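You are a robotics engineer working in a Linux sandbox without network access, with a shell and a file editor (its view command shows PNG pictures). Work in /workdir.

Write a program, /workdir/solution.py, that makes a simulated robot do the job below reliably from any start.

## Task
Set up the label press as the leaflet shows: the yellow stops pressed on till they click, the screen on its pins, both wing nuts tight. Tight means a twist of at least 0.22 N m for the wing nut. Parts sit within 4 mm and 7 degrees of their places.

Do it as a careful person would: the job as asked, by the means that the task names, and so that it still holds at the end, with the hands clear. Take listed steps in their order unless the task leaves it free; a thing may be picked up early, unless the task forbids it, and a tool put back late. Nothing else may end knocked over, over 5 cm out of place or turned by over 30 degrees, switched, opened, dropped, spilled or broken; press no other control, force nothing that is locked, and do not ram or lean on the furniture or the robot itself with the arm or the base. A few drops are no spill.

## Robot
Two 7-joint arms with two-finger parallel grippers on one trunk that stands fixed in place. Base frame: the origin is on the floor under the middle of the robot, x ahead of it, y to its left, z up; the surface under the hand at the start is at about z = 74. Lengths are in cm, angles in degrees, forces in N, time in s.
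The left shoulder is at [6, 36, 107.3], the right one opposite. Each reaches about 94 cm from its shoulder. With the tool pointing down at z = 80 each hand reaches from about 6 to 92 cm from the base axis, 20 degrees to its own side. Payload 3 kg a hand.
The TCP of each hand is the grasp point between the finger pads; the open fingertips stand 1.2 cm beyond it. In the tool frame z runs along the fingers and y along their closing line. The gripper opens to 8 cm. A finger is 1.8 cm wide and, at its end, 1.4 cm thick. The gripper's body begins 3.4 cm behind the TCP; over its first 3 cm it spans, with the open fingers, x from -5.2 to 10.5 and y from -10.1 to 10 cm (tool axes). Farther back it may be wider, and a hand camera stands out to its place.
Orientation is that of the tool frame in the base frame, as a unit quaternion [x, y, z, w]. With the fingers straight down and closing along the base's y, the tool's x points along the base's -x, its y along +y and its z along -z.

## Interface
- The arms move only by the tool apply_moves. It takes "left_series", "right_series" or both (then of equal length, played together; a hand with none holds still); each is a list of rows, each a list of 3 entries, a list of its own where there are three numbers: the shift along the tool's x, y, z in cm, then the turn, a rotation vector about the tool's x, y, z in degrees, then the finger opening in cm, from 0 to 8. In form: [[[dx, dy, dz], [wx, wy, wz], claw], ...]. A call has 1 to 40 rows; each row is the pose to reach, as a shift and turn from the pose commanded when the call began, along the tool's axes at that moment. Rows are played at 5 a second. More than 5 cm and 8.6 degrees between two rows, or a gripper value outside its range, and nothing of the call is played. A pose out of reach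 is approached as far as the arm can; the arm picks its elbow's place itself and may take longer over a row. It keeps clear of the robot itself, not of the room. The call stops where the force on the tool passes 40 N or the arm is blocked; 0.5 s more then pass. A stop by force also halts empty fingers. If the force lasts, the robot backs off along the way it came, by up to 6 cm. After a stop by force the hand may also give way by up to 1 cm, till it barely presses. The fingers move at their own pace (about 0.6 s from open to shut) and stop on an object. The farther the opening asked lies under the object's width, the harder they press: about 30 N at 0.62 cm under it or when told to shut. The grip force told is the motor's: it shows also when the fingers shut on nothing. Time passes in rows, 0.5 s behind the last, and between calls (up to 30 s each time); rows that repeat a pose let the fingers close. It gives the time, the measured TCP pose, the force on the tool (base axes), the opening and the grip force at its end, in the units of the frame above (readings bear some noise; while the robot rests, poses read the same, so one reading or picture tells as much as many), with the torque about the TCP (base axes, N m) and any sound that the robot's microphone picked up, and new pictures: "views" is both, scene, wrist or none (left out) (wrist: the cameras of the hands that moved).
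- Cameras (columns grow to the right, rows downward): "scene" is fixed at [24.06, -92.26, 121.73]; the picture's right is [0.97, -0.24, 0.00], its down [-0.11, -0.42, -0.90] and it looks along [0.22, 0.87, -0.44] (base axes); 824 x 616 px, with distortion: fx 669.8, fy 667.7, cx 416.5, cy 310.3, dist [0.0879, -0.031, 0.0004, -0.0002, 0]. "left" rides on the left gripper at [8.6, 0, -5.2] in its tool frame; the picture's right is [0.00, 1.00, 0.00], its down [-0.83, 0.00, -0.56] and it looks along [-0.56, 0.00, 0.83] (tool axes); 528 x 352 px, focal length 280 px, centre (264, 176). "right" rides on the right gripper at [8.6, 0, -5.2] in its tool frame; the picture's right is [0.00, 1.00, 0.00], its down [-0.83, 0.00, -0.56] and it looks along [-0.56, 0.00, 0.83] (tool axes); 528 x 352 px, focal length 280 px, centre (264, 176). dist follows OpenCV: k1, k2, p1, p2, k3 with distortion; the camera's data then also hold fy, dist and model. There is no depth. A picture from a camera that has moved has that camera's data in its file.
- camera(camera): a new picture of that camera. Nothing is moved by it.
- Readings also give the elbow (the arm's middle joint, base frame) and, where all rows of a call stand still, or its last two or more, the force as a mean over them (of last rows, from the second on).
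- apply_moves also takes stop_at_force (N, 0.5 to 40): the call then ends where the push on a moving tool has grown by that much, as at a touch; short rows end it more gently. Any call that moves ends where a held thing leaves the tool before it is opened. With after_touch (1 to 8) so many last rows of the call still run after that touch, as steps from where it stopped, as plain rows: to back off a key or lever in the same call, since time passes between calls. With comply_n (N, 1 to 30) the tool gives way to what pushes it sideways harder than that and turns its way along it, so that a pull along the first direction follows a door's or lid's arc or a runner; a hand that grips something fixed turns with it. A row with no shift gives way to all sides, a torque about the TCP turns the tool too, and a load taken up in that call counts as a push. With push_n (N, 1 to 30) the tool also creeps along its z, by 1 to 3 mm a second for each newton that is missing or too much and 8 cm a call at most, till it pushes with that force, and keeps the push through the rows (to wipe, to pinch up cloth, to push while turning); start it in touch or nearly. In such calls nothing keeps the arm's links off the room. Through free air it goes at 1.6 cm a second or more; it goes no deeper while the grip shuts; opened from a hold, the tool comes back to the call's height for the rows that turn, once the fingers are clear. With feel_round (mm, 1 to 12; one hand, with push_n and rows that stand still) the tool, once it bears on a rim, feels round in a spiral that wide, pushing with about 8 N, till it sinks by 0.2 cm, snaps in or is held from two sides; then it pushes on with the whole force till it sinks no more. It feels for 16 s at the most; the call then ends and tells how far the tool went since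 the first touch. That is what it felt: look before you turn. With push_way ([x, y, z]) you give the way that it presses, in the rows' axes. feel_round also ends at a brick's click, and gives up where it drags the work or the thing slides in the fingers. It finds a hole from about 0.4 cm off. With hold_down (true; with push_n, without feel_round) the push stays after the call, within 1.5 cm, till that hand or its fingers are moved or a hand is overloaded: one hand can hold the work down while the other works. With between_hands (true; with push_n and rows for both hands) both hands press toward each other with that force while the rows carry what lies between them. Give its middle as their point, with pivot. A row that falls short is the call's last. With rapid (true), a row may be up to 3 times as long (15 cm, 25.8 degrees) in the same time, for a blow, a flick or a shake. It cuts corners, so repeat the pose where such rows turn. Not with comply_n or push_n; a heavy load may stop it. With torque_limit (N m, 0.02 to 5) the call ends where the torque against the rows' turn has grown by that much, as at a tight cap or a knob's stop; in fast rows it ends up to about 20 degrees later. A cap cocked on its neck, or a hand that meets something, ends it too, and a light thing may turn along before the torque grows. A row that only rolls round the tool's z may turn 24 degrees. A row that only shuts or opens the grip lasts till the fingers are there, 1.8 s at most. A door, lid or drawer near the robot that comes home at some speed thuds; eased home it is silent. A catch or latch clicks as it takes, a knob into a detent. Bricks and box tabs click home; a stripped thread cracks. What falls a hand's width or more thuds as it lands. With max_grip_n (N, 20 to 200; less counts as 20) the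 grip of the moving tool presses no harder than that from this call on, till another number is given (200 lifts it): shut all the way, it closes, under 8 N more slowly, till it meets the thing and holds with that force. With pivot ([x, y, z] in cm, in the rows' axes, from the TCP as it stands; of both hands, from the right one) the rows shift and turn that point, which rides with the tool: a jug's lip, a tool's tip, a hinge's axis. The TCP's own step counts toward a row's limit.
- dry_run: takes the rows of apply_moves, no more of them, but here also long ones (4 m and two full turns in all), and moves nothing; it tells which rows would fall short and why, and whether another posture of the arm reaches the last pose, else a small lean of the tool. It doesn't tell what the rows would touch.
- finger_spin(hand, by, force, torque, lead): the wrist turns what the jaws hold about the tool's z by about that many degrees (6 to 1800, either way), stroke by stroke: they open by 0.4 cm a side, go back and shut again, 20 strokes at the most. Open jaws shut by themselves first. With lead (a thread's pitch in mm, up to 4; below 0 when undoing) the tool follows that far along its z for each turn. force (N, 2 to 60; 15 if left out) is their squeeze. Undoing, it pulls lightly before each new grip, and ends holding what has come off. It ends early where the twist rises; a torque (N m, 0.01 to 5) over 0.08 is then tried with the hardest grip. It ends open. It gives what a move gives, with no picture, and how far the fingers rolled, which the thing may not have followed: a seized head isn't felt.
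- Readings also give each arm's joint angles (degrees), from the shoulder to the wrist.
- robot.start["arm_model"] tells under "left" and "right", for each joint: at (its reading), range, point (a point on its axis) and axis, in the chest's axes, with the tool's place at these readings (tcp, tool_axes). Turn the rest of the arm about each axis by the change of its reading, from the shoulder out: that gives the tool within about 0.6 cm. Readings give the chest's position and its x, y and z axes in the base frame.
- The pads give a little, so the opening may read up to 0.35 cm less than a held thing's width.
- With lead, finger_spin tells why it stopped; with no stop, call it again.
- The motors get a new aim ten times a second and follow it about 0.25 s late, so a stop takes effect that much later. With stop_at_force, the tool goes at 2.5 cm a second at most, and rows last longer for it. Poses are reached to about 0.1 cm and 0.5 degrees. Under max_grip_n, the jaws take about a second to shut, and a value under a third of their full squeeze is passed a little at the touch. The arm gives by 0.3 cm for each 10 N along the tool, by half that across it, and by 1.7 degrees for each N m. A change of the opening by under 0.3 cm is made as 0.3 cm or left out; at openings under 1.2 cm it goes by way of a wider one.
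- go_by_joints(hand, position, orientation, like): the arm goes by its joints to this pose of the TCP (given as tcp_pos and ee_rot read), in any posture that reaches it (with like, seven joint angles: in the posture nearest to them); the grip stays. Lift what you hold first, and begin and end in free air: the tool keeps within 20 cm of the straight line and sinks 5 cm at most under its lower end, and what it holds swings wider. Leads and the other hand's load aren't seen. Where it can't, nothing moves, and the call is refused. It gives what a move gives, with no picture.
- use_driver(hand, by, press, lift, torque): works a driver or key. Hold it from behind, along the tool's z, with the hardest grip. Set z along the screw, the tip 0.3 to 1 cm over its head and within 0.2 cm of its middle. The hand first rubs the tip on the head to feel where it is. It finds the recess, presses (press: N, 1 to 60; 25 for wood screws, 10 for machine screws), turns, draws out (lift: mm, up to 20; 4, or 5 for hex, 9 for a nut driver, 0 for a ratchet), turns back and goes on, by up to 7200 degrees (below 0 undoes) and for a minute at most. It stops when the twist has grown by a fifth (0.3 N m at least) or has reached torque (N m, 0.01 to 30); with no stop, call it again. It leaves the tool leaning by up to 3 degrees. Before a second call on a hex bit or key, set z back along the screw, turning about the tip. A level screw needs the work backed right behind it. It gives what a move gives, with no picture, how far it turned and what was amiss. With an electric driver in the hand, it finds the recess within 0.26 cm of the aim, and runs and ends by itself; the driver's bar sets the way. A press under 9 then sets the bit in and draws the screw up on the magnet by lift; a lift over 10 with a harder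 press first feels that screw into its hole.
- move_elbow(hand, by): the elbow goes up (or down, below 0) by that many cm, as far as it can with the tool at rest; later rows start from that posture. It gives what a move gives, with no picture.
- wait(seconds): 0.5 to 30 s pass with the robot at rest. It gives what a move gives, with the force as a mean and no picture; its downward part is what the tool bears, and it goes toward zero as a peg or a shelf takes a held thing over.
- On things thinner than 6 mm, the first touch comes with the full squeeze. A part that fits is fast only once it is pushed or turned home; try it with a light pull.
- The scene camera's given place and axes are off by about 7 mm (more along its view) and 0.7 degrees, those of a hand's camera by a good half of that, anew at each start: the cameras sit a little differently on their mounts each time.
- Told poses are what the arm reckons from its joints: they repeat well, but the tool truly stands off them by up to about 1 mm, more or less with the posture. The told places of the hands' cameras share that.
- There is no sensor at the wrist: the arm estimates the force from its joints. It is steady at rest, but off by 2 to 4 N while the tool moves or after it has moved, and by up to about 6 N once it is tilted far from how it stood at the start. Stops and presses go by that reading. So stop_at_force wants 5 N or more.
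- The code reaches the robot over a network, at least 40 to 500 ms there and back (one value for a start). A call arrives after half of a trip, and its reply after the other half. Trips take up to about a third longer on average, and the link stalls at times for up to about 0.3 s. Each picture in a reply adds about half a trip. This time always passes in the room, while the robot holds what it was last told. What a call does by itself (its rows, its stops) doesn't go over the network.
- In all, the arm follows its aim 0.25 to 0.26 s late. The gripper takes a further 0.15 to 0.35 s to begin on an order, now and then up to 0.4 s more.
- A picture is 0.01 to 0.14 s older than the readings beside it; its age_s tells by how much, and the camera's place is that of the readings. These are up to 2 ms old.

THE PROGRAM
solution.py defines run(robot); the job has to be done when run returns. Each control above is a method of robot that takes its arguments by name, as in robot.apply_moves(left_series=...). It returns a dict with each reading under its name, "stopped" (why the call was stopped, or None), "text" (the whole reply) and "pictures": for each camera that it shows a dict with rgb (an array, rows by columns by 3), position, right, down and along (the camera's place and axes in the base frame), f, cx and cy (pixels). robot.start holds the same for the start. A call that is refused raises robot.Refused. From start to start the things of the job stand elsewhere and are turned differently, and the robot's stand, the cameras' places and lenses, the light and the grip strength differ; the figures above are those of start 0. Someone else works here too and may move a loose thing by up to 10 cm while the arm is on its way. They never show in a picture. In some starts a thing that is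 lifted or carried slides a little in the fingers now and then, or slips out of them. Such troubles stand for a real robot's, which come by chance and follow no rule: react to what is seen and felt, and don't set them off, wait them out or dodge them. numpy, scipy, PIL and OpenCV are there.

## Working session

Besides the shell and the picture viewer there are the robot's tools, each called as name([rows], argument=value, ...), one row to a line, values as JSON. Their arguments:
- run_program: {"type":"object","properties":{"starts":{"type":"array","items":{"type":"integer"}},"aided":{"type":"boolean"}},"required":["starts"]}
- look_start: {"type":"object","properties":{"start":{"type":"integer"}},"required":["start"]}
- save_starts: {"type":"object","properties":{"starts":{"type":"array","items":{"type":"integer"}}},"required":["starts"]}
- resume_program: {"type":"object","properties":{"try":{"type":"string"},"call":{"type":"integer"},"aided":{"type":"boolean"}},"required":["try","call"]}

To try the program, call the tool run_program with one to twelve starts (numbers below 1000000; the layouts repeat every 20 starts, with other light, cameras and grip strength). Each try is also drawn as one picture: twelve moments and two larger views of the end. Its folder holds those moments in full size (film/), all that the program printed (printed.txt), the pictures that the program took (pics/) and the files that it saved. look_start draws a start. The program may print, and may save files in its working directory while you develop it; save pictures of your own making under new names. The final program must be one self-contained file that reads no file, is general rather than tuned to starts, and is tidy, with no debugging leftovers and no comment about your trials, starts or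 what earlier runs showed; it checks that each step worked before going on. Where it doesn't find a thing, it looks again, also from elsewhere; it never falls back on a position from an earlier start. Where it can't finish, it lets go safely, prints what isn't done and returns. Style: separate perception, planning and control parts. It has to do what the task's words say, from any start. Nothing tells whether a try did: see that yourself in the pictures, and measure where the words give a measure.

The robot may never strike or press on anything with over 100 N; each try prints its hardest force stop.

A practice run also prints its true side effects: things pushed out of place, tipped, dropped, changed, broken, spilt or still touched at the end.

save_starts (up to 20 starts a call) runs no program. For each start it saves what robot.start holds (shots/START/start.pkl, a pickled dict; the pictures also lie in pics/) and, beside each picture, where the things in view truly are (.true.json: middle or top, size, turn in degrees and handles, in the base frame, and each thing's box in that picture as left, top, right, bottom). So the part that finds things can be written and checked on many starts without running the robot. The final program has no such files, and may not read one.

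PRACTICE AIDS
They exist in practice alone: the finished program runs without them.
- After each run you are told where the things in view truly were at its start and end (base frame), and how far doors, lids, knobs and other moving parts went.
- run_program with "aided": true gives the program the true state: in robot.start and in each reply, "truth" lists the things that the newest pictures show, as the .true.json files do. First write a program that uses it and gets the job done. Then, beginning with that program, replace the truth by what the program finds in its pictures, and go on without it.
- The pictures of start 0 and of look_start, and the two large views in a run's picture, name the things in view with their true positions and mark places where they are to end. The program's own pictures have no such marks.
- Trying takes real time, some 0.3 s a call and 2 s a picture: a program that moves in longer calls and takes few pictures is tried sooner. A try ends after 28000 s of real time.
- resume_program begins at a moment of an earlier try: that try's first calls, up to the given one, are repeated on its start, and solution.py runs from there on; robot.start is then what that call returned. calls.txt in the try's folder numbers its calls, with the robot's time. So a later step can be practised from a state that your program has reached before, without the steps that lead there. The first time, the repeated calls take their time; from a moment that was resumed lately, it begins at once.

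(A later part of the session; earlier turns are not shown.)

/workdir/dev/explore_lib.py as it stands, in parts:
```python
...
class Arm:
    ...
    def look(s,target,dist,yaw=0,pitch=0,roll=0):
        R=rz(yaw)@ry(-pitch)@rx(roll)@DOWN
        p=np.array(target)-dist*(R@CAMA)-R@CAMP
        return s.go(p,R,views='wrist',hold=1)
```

run_program(starts=[0])

```text
start 0: the program ran to its end; ended at 23 s after 11 calls; force stops 0; side effects: none; picture: runs/003_start0/film.png
truly, at the start (base frame, cm): white platen middle [53.4, 44.8, 75.0], turned 48.0 degrees; rubber screen rest middle [28.2, -19.6, 75.1], turned 96.0 degrees; rubber screen rest middle [30.8, -24.5, 75.1], turned -11.0 degrees; printing screen middle [49.6, 24.0, 75.0], turned -89.0 degrees; clamp bar middle [60.7, -26.2, 75.5], turned -91.0 degrees; thick washer middle [59.0, -37.4, 75.3], turned -91.0 degrees; counterweight middle [35.6, 23.4, 74.6], turned -146.0 degrees; thick washer middle [58.9, -42.8, 75.3], turned -91.0 degrees; counterweight middle [27.4, 22.7, 74.6], turned -141.0 degrees; squeegee middle [43.8, -30.6, 77.0], turned 18.0 degrees; ink pot middle [59.9, 12.1, 76.8], turned -179.0 degrees; yellow lay stop middle [58.6, -4.4, 74.7], turned -72.0 degrees; yellow lay stop middle [29.7, -13.3, 74.7], turned -126.0 degrees; yellow lay stop middle [29.8, -6.6, 74.7], turned 64.0 degrees; wing nut middle [29.1, 4.0, 74.7], turned -63.0 degrees; wing nut middle [31.8, -45.5, 74.7], turned -65.0 degrees
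truly, at the end (base frame, cm): white platen middle [53.4, 44.8, 75.0], turned 48.0 degrees; rubber screen rest middle [28.2, -19.6, 75.1], turned 96.0 degrees; rubber screen rest middle [30.8, -24.5, 75.1], turned -11.0 degrees; printing screen middle [49.6, 24.0, 75.0], turned -89.0 degrees; clamp bar middle [60.7, -26.2, 75.5], turned -91.0 degrees; thick washer middle [59.0, -37.4, 75.3], turned -91.0 degrees; counterweight middle [35.6, 23.4, 74.6], turned -146.0 degrees; thick washer middle [58.9, -42.8, 75.3], turned -91.0 degrees; counterweight middle [27.4, 22.7, 74.6], turned -141.0 degrees; squeegee middle [43.8, -30.6, 77.0], turned 18.0 degrees; ink pot middle [59.9, 12.1, 76.8], turned -179.0 degrees; yellow lay stop middle [29.7, -13.3, 74.7], turned -126.0 degrees; yellow lay stop middle [29.8, -6.6, 74.7], turned 64.0 degrees; wing nut middle [29.1, 4.0, 74.7], turned -63.0 degrees; wing nut middle [31.8, -45.5, 74.7], turned -65.0 degrees; label press leaflet middle [76.1, -5.4, 87.3], turned -88.0 degrees
29.83, -21.4, 124.31]
right joints allow a turn about the tool's z of: [100.0, -260.0]
chest position: [-0.01, -0.01, 107.28]
chest axes: [[1.0, 0.0001, 0.0], [-0.0001, 1.0, 0.0], [0.0, 0.0, 1.0]]
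t: 16.8
left_tcp_pos: [45.07, 44.92, 104.97]
left_ee_rot: [0.0, 1.0, 0.0, -0.001]
left_ft_force: [-1.2, -0.3, 1.7]
left_ft_torque: [0.01, 0.1, 0.2]
left_finger_gap: 8.01
left_gripper_force: 0.0
left_joint angles: [-2.8, -24.6, -9.7, 146.9, -4.7, 57.5, -9.0]
left_elbow: [0.21, 37.09, 139.39]
right_tcp_pos: [66.84, -20.77, 86.65]
right_ee_rot: [-0.001, 0.994, 0.001, 0.106]
right_ft_force: [2.9, 0.8, 0.5]
right_ft_torque: [-0.16, 0.3, -0.23]
right_finger_gap: 8.01
right_gripper_force: 0.0
right_joint angles: [13.1, 26.1, 0.9, 119.1, -8.2, 23.2, 21.0]
right_elbow: [26.72, -31.0, 132.01]
right joints allow a turn about the tool's z of: [140.0, -260.0]
chest position: [-0.01, -0.02, 107.28]
chest axes: [[1.0, -0.0001, 0.0], [0.0001, 1.0, 0.0001], [0.0, -0.0001, 1.0]]
t: 18.5
left_tcp_pos: [45.04, 44.97, 104.97]
left_ee_rot: [-0.001, 1.0, 0.0, 0.0]
left_ft_force: [-0.4, 0.0, 0.7]
left_ft_torque: [0.0, 0.14, 0.14]
left_finger_gap: 8.01
left_gripper_force: 0.1
left_joint angles: [-2.8, -24.6, -9.7, 146.9, -4.8, 57.5, -9.0]
left_elbow: [0.21, 37.09, 139.39]
right_tcp_pos: [66.9, -7.71, 86.6]
right_ee_rot: [-0.001, 0.995, -0.001, 0.105]
right_ft_force: [1.1, 0.9, 1.4]
right_ft_torque: [-0.09, -0.05, -0.21]
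right_finger_gap: 8.01
right_gripper_force: 0.0
right_joint angles: [25.0, 32.3, 0.3, 108.0, -10.8, 29.2, 34.1]
right_elbow: [27.61, -25.9, 129.61]
right joints allow a turn about the tool's z of: [120.0, -270.0]
chest position: [-0.01, 0.0, 107.28]
chest axes: [[1.0, 0.0001, 0.0], [-0.0001, 1.0, 0.0], [0.0, 0.0, 1.0]]
t: 20.2
left_tcp_pos: [45.04, 44.98, 104.97]
left_ee_rot: [-0.001, 1.0, 0.0, -0.001]
left_ft_force: [0.3, -1.5, 1.5]
left_ft_torque: [0.18, 0.12, 0.07]
left_finger_gap: 8.01
left_gripper_force: 0.1
left_joint angles: [-2.8, -24.6, -9.7, 146.9, -4.8, 57.5, -9.0]
left_elbow: [0.21, 37.09, 139.39]
right_tcp_pos: [66.9, 4.29, 86.61]
right_ee_rot: [-0.001, 0.995, 0.0, 0.105]
right_ft_force: [-0.1, 0.9, -0.2]
right_ft_torque: [-0.21, -0.06, -0.21]
right_finger_gap: 8.01
right_gripper_force: 0.1
right_joint angles: [33.9, 41.4, 0.5, 91.4, -11.6, 37.8, 42.7]
right_elbow: [28.39, -20.8, 125.6]
right joints allow a turn about the tool's z of: [110.0, -270.0]
chest position: [-0.01, -0.01, 107.28]
chest axes: [[1.0, 0.0001, 0.0], [-0.0001, 1.0, 0.0], [0.0, 0.0, 1.0]]
```

```bash
cd /workdir; ls -R runs/003_start0 | head -60; head -5 runs/003_start0/printed.txt; cat runs/003_start0/calls.txt | cut -c1-200; cat > dev/mont.py <<'E'
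import sys,cv2,numpy as np
def mont(files,out,cols=3,scale=1.0,rot=False):
    ims=[cv2.imread(f) if isinstance(f,str) else f for f in files]
    if rot: ims=[i[::-1,::-1] for i in ims]
    ims=[cv2.resize(i,None,fx=scale,fy=scale,interpolation=cv2.INTER_CUBIC if scale>1 else cv2.INTER_AREA) for i in ims]
    h=max(i.shape[0] for i in ims); w=max(i.shape[1] for i in ims)
    rows=(len(ims)+cols-1)//cols
    M=np.zeros((rows*h,cols*w,3),np.uint8)
    for k,i in enumerate(ims):
        M[k//cols*h:k//cols*h+i.shape[0],k%cols*w:k%cols*w+i.shape[1]]=i
        if isinstance(files[k],str): cv2.putText(M,files[k].split('/')[-1][:-4],(k%cols*w+3,k//cols*h+14),0,0.45,(0,255,255),1)
    cv2.imwrite(out,M)
if __name__=='__main__':
    mont(sys.argv[5:],sys.argv[1],int(sys.argv[2]),float(sys.argv[3]),sys.argv[4]=='1')
E
python3 dev/mont.py /tmp/m.png 3 1 1 runs/003_start0/pics/*right.png
```

```text
runs/003_start0:
calls.txt
film
film.png
pics
printed.txt
solution.py

runs/003_start0/film:
00_0s.png
01_0s.png
02_7s.png
03_7s.png
04_7s.png
05_13s.png
06_13s.png
07_19s.png
08_19s.png
09_19s.png
10_23s.png
11_23s.png

runs/003_start0/pics:
000_left.json
000_left.png
000_right.json
000_right.png
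000_scene.json
000_scene.png
002_right.json
002_right.png
003_right.json
003_right.png
005_right.json
005_right.png
006_right.json
006_right.png
007_right.json
007_right.png
009_right.json
009_right.png
010_right.json
010_right.png
011_right.json
011_right.png
013_right.json
013_right.png
014_right.json
014_right.png
/workdir/runs/003_start0 ['.link', 'solution.py', 'printed.txt', 'pics'] True
t: 4.9
left_tcp_pos: [45.09, 44.98, 104.94]
left_ee_rot: [-0.001, 1.0, 0.0, 0.0]
left_ft_force: [1.1, -1.7, 1.3]
1 2.9 s apply_moves
2 4.9 s apply_moves
3 6.8 s apply_moves
4 8.4 s apply_moves
5 10.9 s apply_moves
6 12.7 s apply_moves
7 14.4 s apply_moves
8 16.8 s apply_moves
9 18.5 s apply_moves
10 20.2 s apply_moves
11 22.4 s apply_moves
```

View /tmp/m.png

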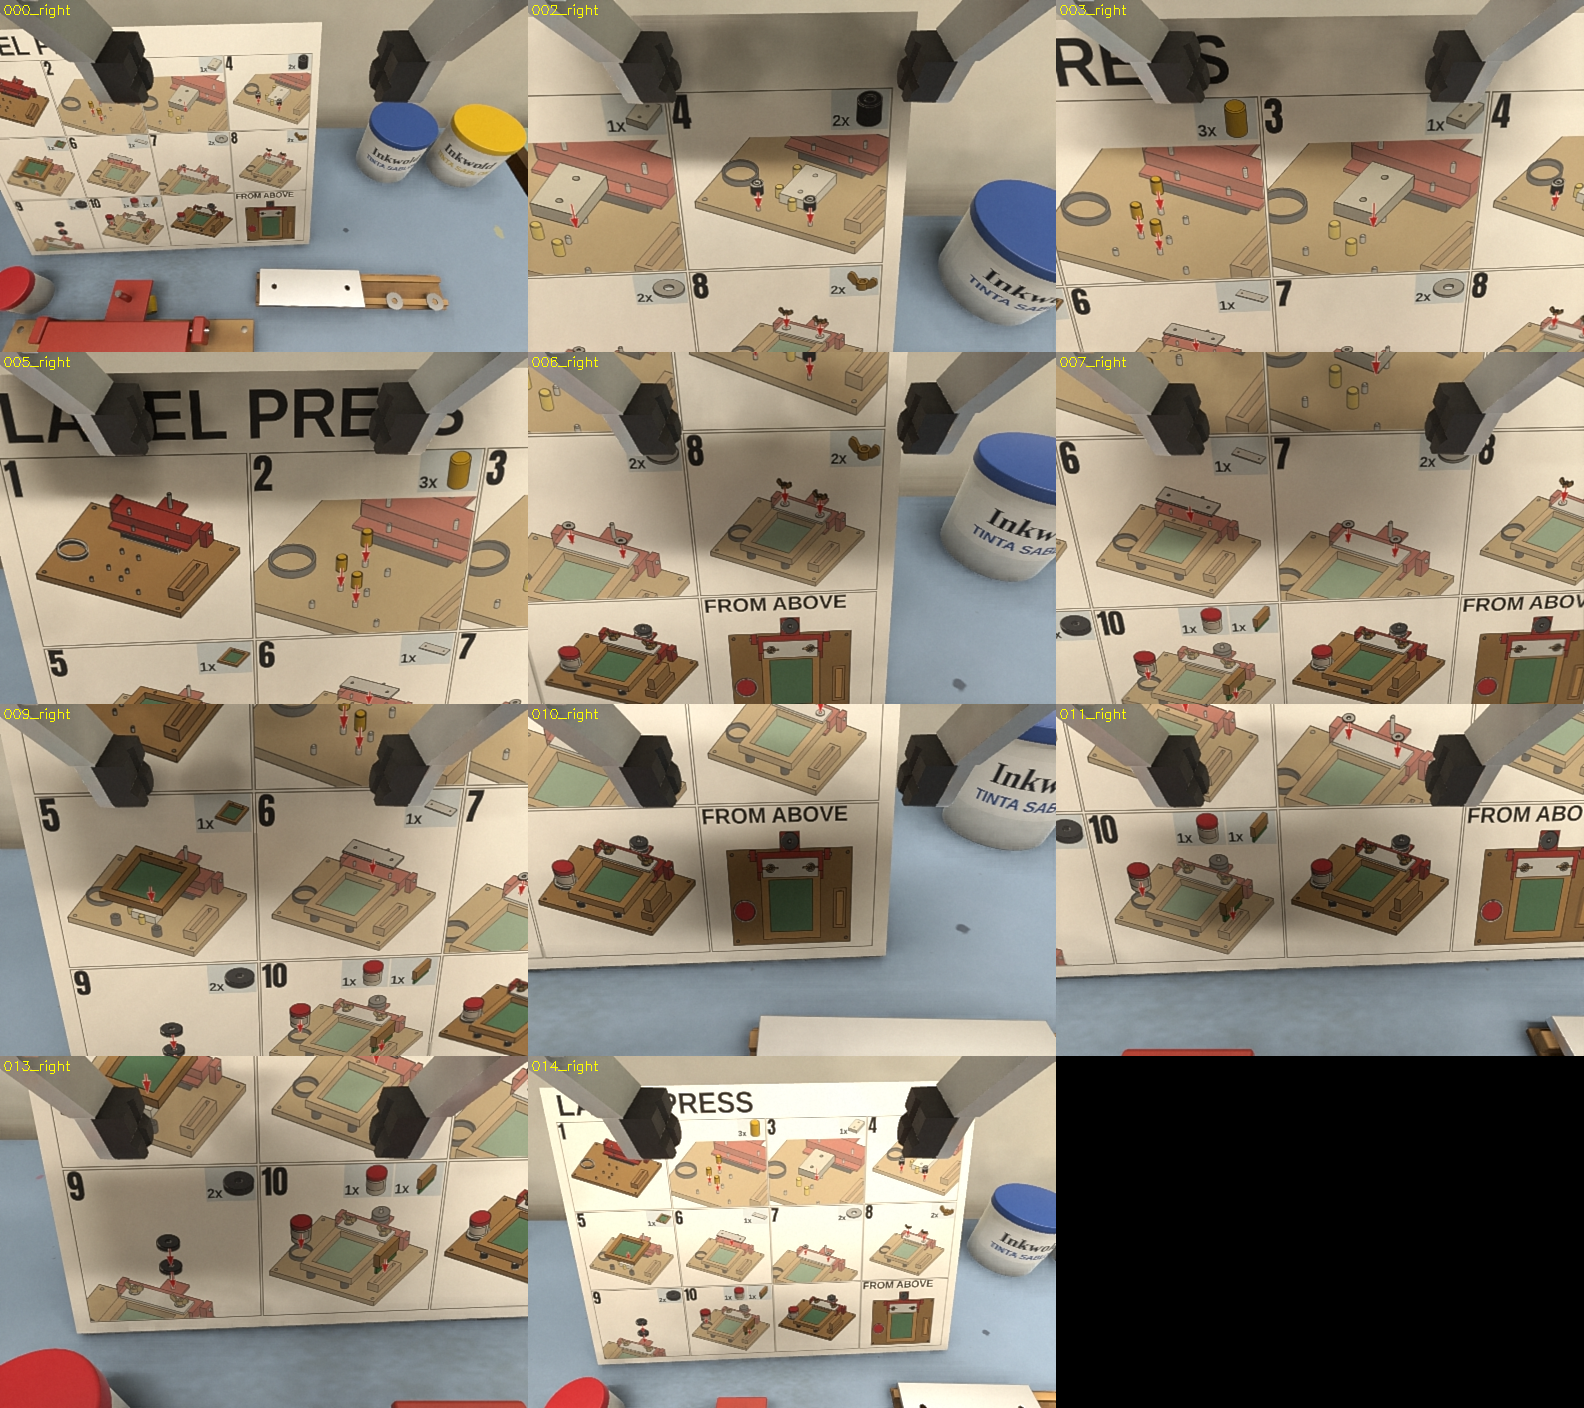

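```bash
cd /workdir; cat > solution.py <<'E'
import sys,os
sys.path.insert(0,'/workdir/dev')
def run(robot):
    from explore_lib import Arm,np
    R=Arm(robot,'right'); L=Arm(robot,'left')
    L.go([45,45,105])
    R.go([50,-15,100])
    # press
    R.look([44,-2,76],32,0,-34)
    R.look([40,-2,76],22,0,-34)
    R.look([40,-2,76],20,0,0)
    R.look([52,-2,79],20,0,0)
    R.look([54,-2,79],20,0,-34)
    R.go([50,-15,100],np.diag([-1.,1,-1]))
    R.look([52,-2,78],20,80,10)
    R.look([40,-2,76],20,80,0)
    R.go([45,-15,100],np.diag([-1.,1,-1]))
    R.look([44,-13,77],18,0,-20)
    R.look([42,-40,77],20,0,-20)
    R.look([59,-33,75],22,0,-20)
    R.look([59,-40,75],15,0,0)
    R.go([45,-25,100],np.diag([-1.,1,-1]))
    R.look([31.8,-45.5,74.7],14,-90,0)
    R.look([31.8,-45.5,74.7],14,-40,0)
    R.go([40,-25,95],np.diag([-1.,1,-1]))
    R.look([29.7,-16,74.7],15,60,0)
    R.go([45,-35,100],np.diag([-1.,1,-1]))
    L.look([49.6,24,75],25,0,-25)
    L.look([53.4,44.8,75],18,0,-10)
    L.look([33,23,75],18,-60,0)
    L.look([42,8,75],18,-60,0)
E

```

```text
(no output)
```

run_program(starts=[0])

```text
start 0: the program ran to its end; ended at 58 s after 25 calls; force stops 0; side effects: none; picture: runs/004_start0/film.png
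truly, at the start (base frame, cm): white platen middle [53.4, 44.8, 75.0], turned 48.0 degrees; rubber screen rest middle [28.2, -19.6, 75.1], turned 96.0 degrees; rubber screen rest middle [30.8, -24.5, 75.1], turned -11.0 degrees; printing screen middle [49.6, 24.0, 75.0], turned -89.0 degrees; clamp bar middle [60.7, -26.2, 75.5], turned -91.0 degrees; thick washer middle [59.0, -37.4, 75.3], turned -91.0 degrees; counterweight middle [35.6, 23.4, 74.6], turned -146.0 degrees; thick washer middle [58.9, -42.8, 75.3], turned -91.0 degrees; counterweight middle [27.4, 22.7, 74.6], turned -141.0 degrees; squeegee middle [43.8, -30.6, 77.0], turned 18.0 degrees; ink pot middle [59.9, 12.1, 76.8], turned -179.0 degrees; yellow lay stop middle [58.6, -4.4, 74.7], turned -72.0 degrees; yellow lay stop middle [29.7, -13.3, 74.7], turned -126.0 degrees; yellow lay stop middle [29.8, -6.6, 74.7], turned 64.0 degrees; wing nut middle [29.1, 4.0, 74.7], turned -63.0 degrees; wing nut middle [31.8, -45.5, 74.7], turned -65.0 degrees
truly, at the end (base frame, cm): white platen middle [53.4, 44.8, 75.0], turned 48.0 degrees; rubber screen rest middle [28.2, -19.6, 75.1], turned 96.0 degrees; rubber screen rest middle [30.8, -24.5, 75.1], turned -11.0 degrees; printing screen middle [49.6, 24.0, 75.0], turned -89.0 degrees; clamp bar middle [60.7, -26.2, 75.5], turned -91.0 degrees; thick washer middle [59.0, -37.4, 75.3], turned -91.0 degrees; counterweight middle [35.6, 23.4, 74.6], turned -146.0 degrees; thick washer middle [58.9, -42.8, 75.3], turned -91.0 degrees; counterweight middle [27.4, 22.7, 74.6], turned -141.0 degrees; squeegee middle [43.8, -30.6, 77.0], turned 18.0 degrees; ink pot middle [59.9, 12.1, 76.8], turned -179.0 degrees; yellow lay stop middle [29.7,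 -13.3, 74.7], turned -126.0 degrees; yellow lay stop middle [29.8, -6.6, 74.7], turned 64.0 degrees; wing nut middle [29.1, 4.0, 74.7], turned -63.0 degrees; wing nut middle [31.8, -45.5, 74.7], turned -65.0 degrees; hinged press rail middle [53.6, -3.0, 78.5], turned to -0.0 degrees (shut 0.0, open 35.0)
truly, parts that move: hinged press rail turns from 0 (shut) to 35 (open) degrees: -0 at the start, -0 to -0 on the way, -0 at the end
```

```bash
cd /workdir; F=($(ls runs/004_start0/pics/*.png | tail -n +4)); echo ${#F[@]}; python3 dev/mont.py /tmp/m.png 2 1.7 1 ${F[@]:0:6};  python3 dev/mont.py /tmp/m2.png 2 1.7 1 ${F[@]:6:6}; python3 dev/mont.py /tmp/m3.png 2 1.7 1 ${F[@]:12:6}
```

```text
18
```

View /tmp/m.png

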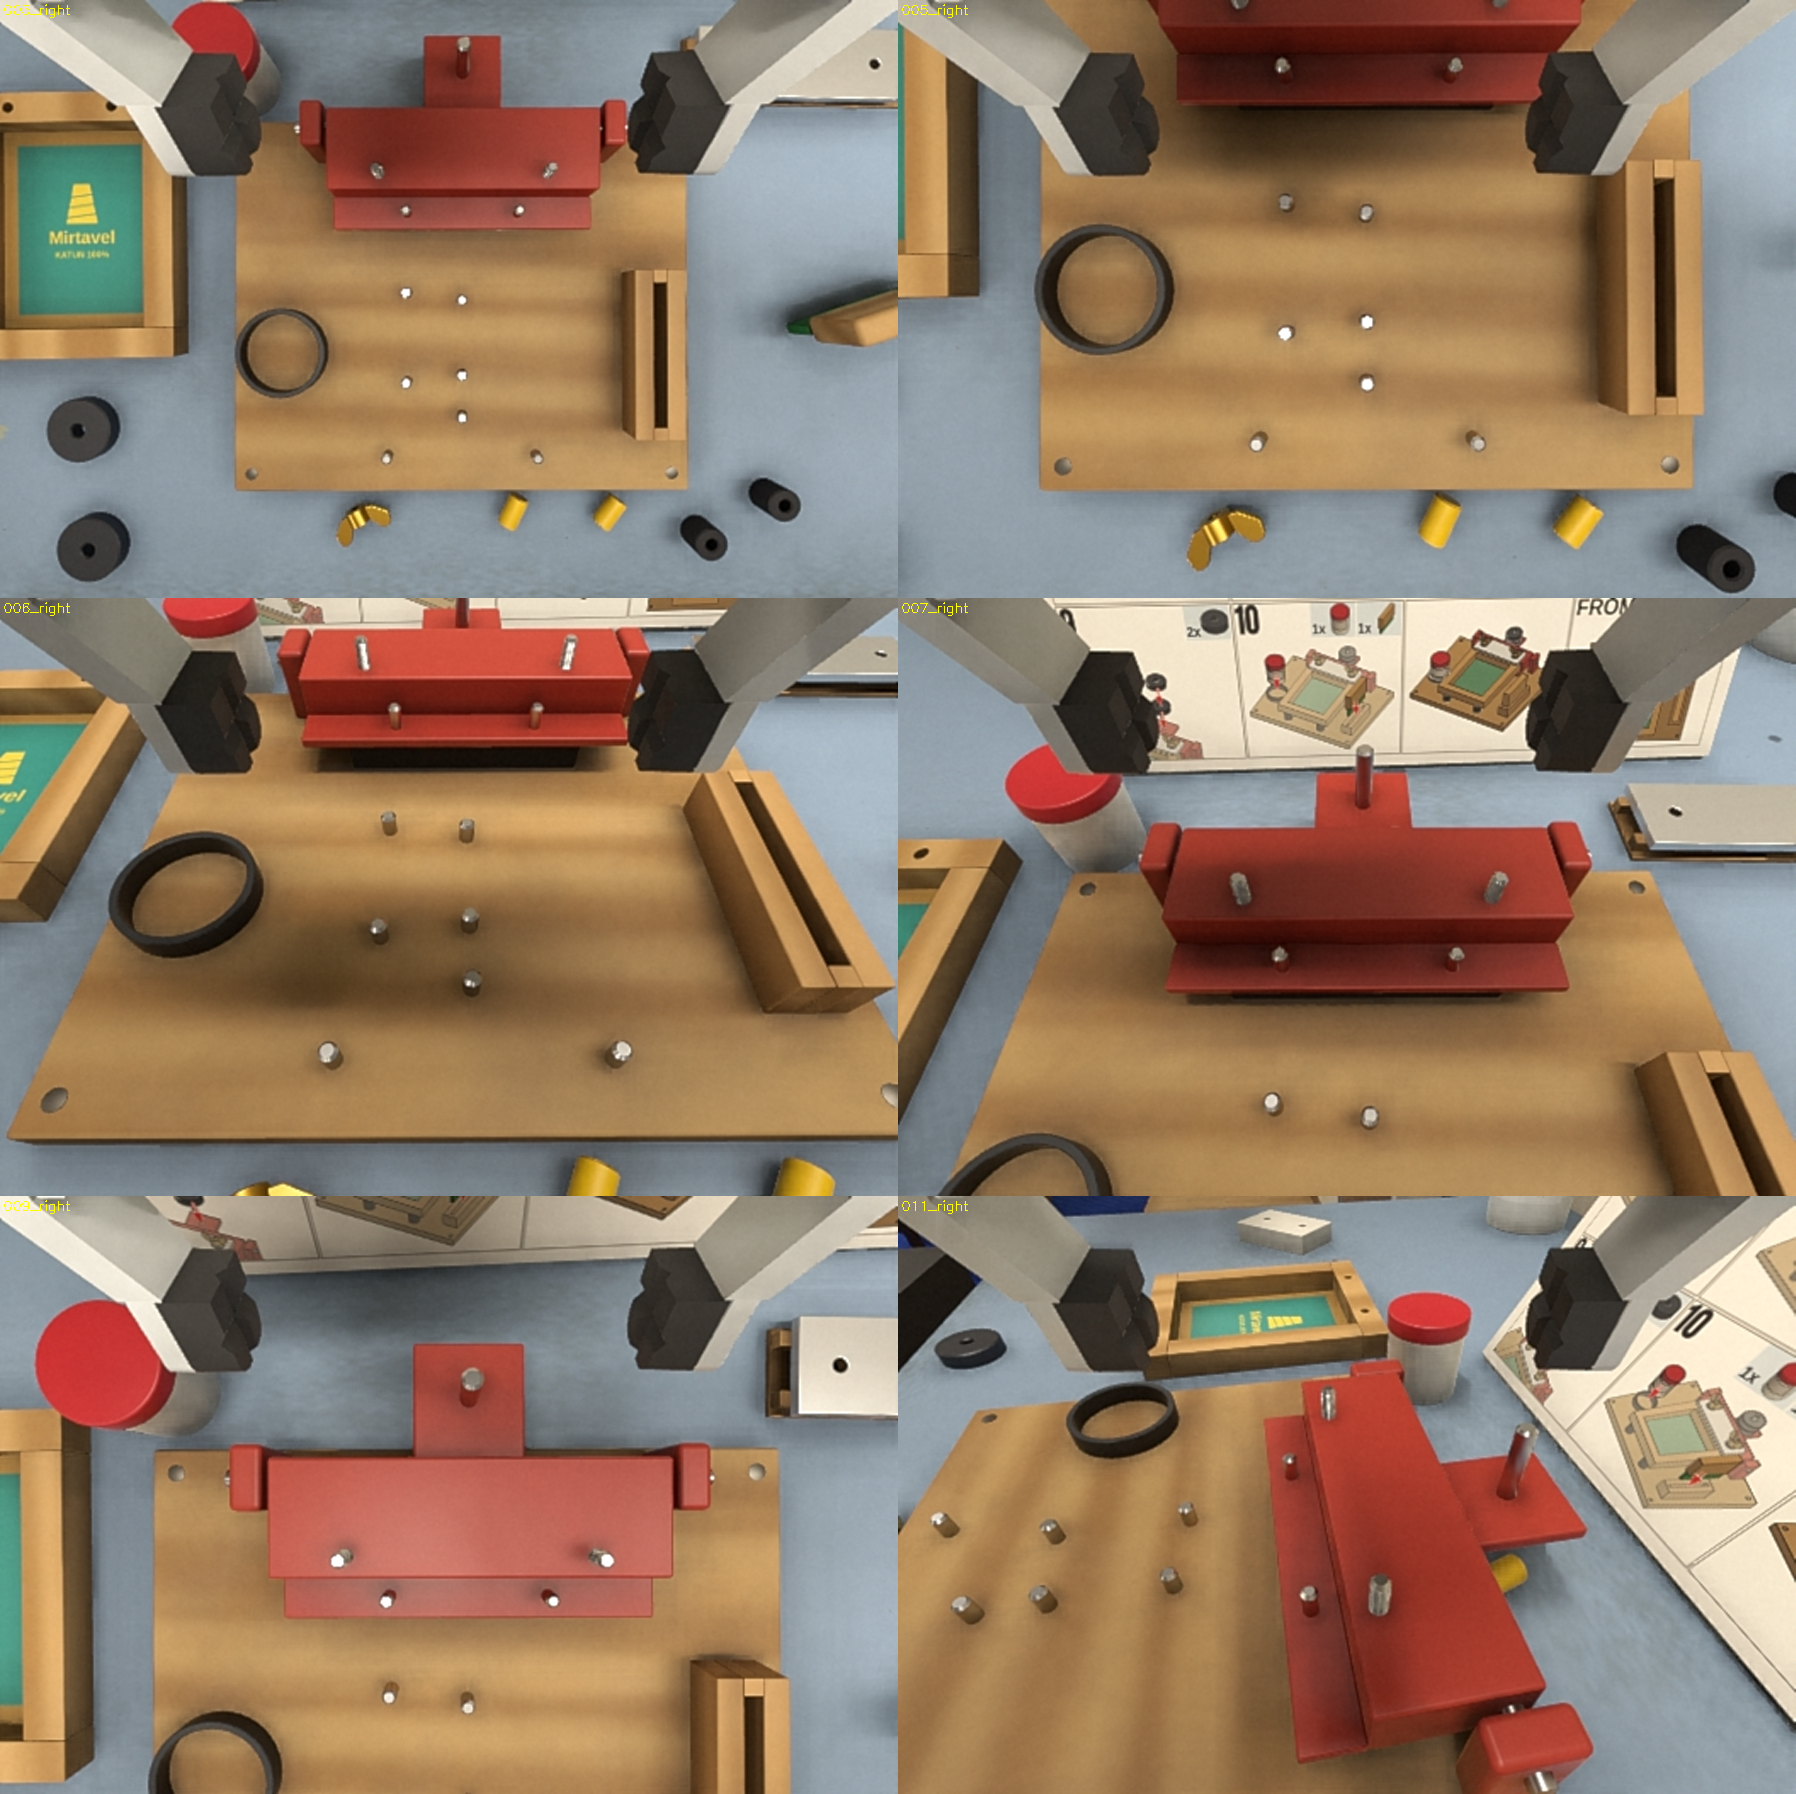

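View /tmp/m2.png

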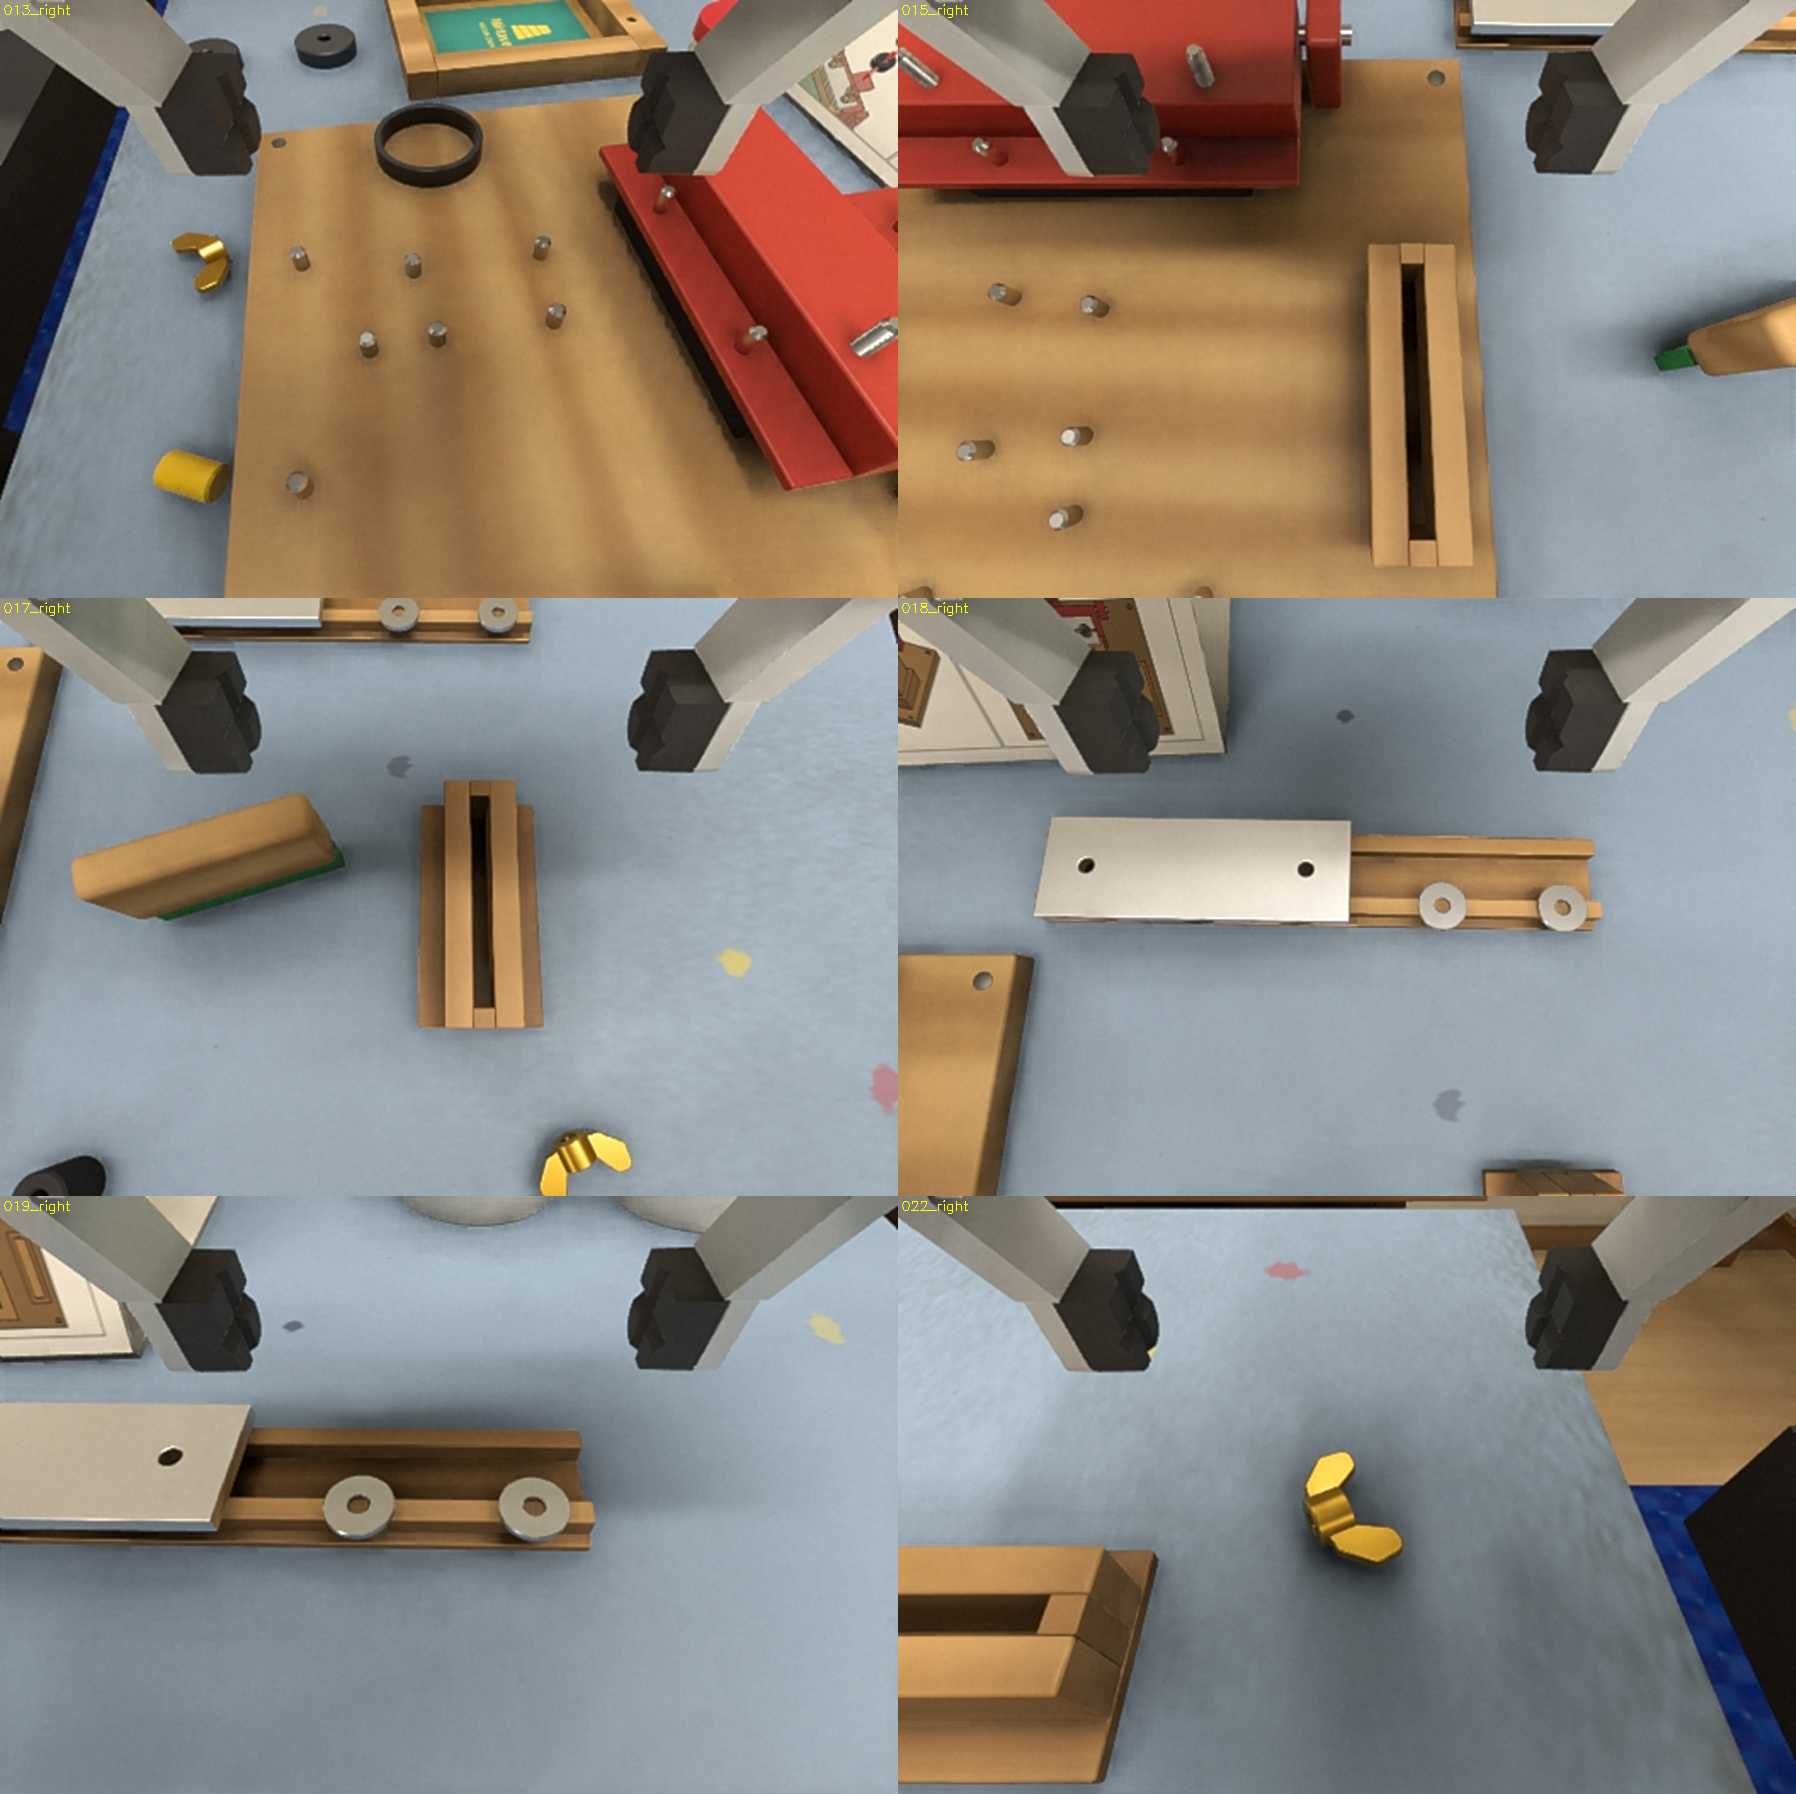

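View /tmp/m3.png

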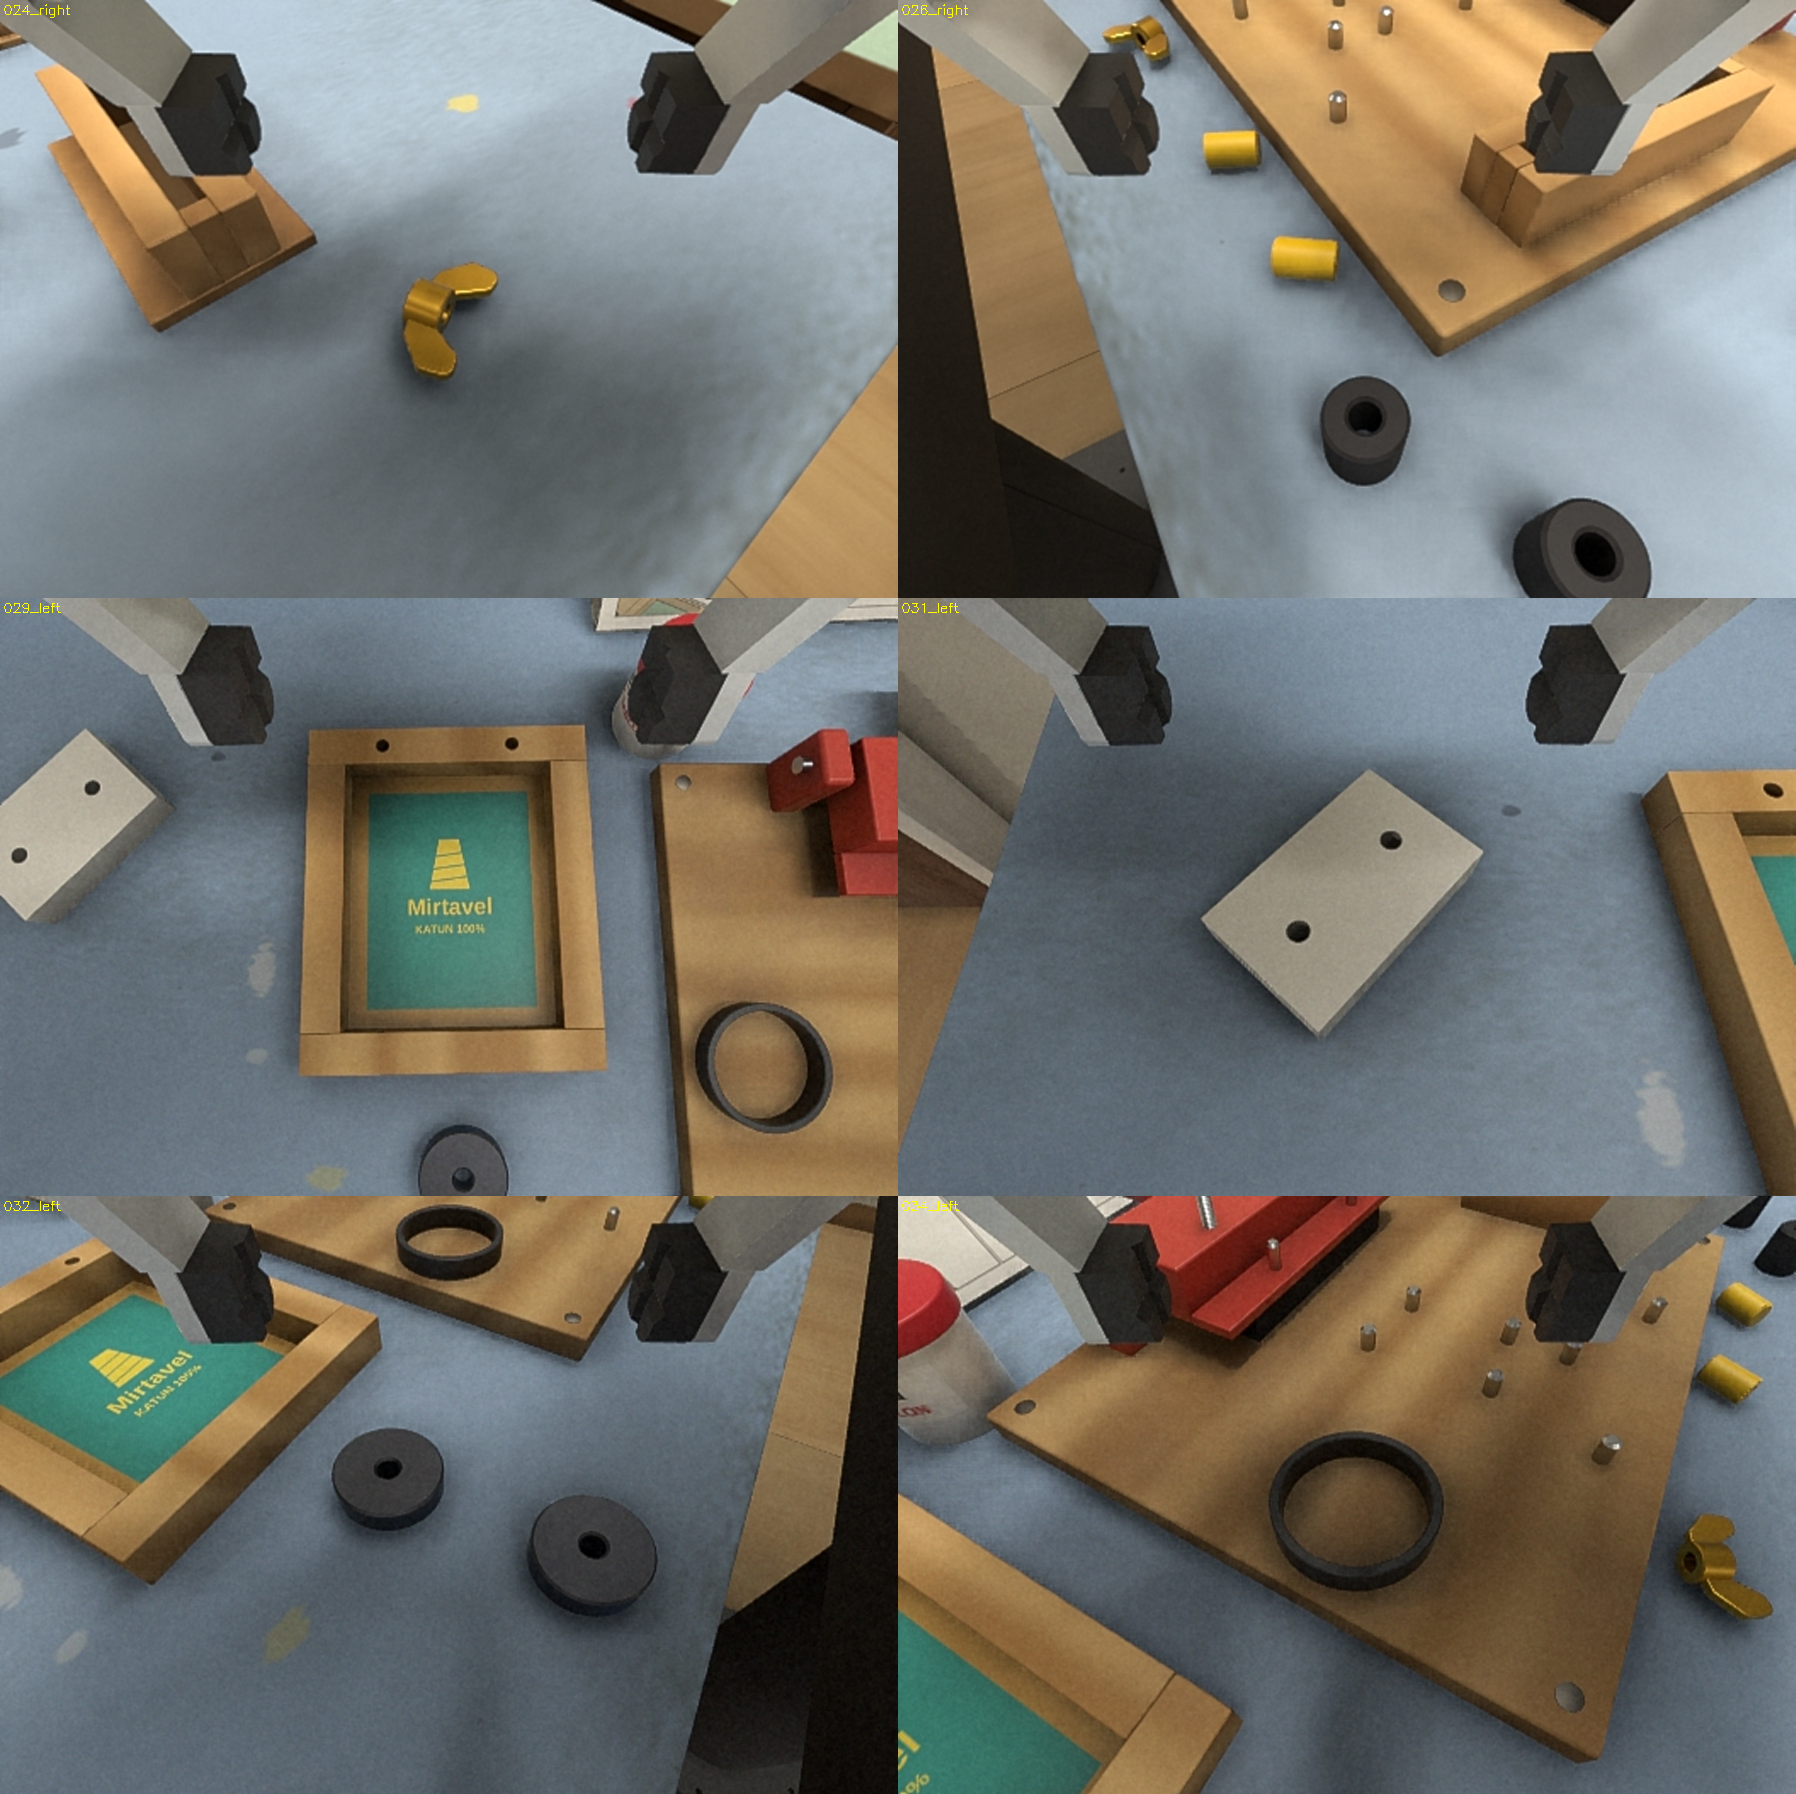

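```bash
cd /workdir; cat > /tmp/a.py <<'E'
import json,pickle,cv2,numpy as np
ims=[];sz={}
for s in range(20):
    d=pickle.load(open(f'shots/{s}/start.pkl','rb'))
    bx=[]
    for t in json.load(open(f'shots/{s}/pics/000_scene.true.json'))['things']:
        sz.setdefault(t['name'],set()).add(tuple(t['size'])+(t['foot_top_z'][0],))
        if 'box' in t: bx.append(t['box'])
    bx=np.array(bx); l,t=bx[:,:2].min(0); r,b=bx[:,2:].max(0)
    cx=(l+r)/2; cy=(t+b)/2-20; w=max(r-l,(b-t)*1.33)*1.15
    M=np.array([[480/w,0,240-cx*480/w],[0,480/w,180-cy*480/w]])
    im=cv2.warpAffine(d['pictures']['scene']['rgb'][:,:,::-1],M,(480,360),flags=cv2.INTER_CUBIC)
    cv2.putText(im,str(s),(5,20),0,0.7,(0,255,255),2)
    ims.append(im)
    print(s,d['pictures']['left']['f'],d['pictures']['right']['f'],d['pictures']['left'].get('dist'),end='; ')
print(sz)
ims=ims[4:]
cv2.imwrite('/tmp/m.jpg',np.vstack([np.hstack(ims[k:k+4]) for k in range(0,16,4)]),[1,92])
E
python3 /tmp/a.py
```

```text
0 279.6 279.6 None; 1 279.6 279.6 None; 2 279.6 279.6 None; 3 279.6 279.6 None; 4 279.6 279.6 None; 5 279.6 279.6 None; 6 279.6 279.6 None; 7 279.6 279.6 None; 8 279.6 279.6 None; 9 279.6 279.6 None; 10 279.6 279.6 None; 11 279.6 279.6 None; 12 279.6 279.6 None; 13 279.6 279.6 None; 14 279.6 279.6 None; 15 279.6 279.6 None; 16 279.6 279.6 None; 17 279.6 279.6 None; 18 279.6 279.6 None; 19 279.6 279.6 None; {'white platen': {(5.8, 9.0, 2.0, 74.0)}, 'rubber screen rest': {(2.2, 2.1, 2.3, 74.0)}, 'printing screen': {(15.0, 18.0, 2.0, 74.0)}, 'clamp bar': {(14.0, 4.8, 0.6, 75.2)}, 'thick washer': {(2.2, 2.1, 0.2, 75.2)}, 'counterweight': {(4.4, 4.4, 1.2, 74.0)}, 'squeegee': {(1.8, 9.0, 6.1, 74.0)}, 'ink pot': {(5.2, 5.2, 5.7, 74.0)}, 'yellow lay stop': {(1.4, 1.3, 2.2, 74.0)}, 'wing nut': {(4.0, 1.5, 2.1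, 73.5), (4.0, 1.5, 2.1, 74.0)}, 'label press leaflet': {(42.0, 19.3, 26.5, 74.0)}}
```

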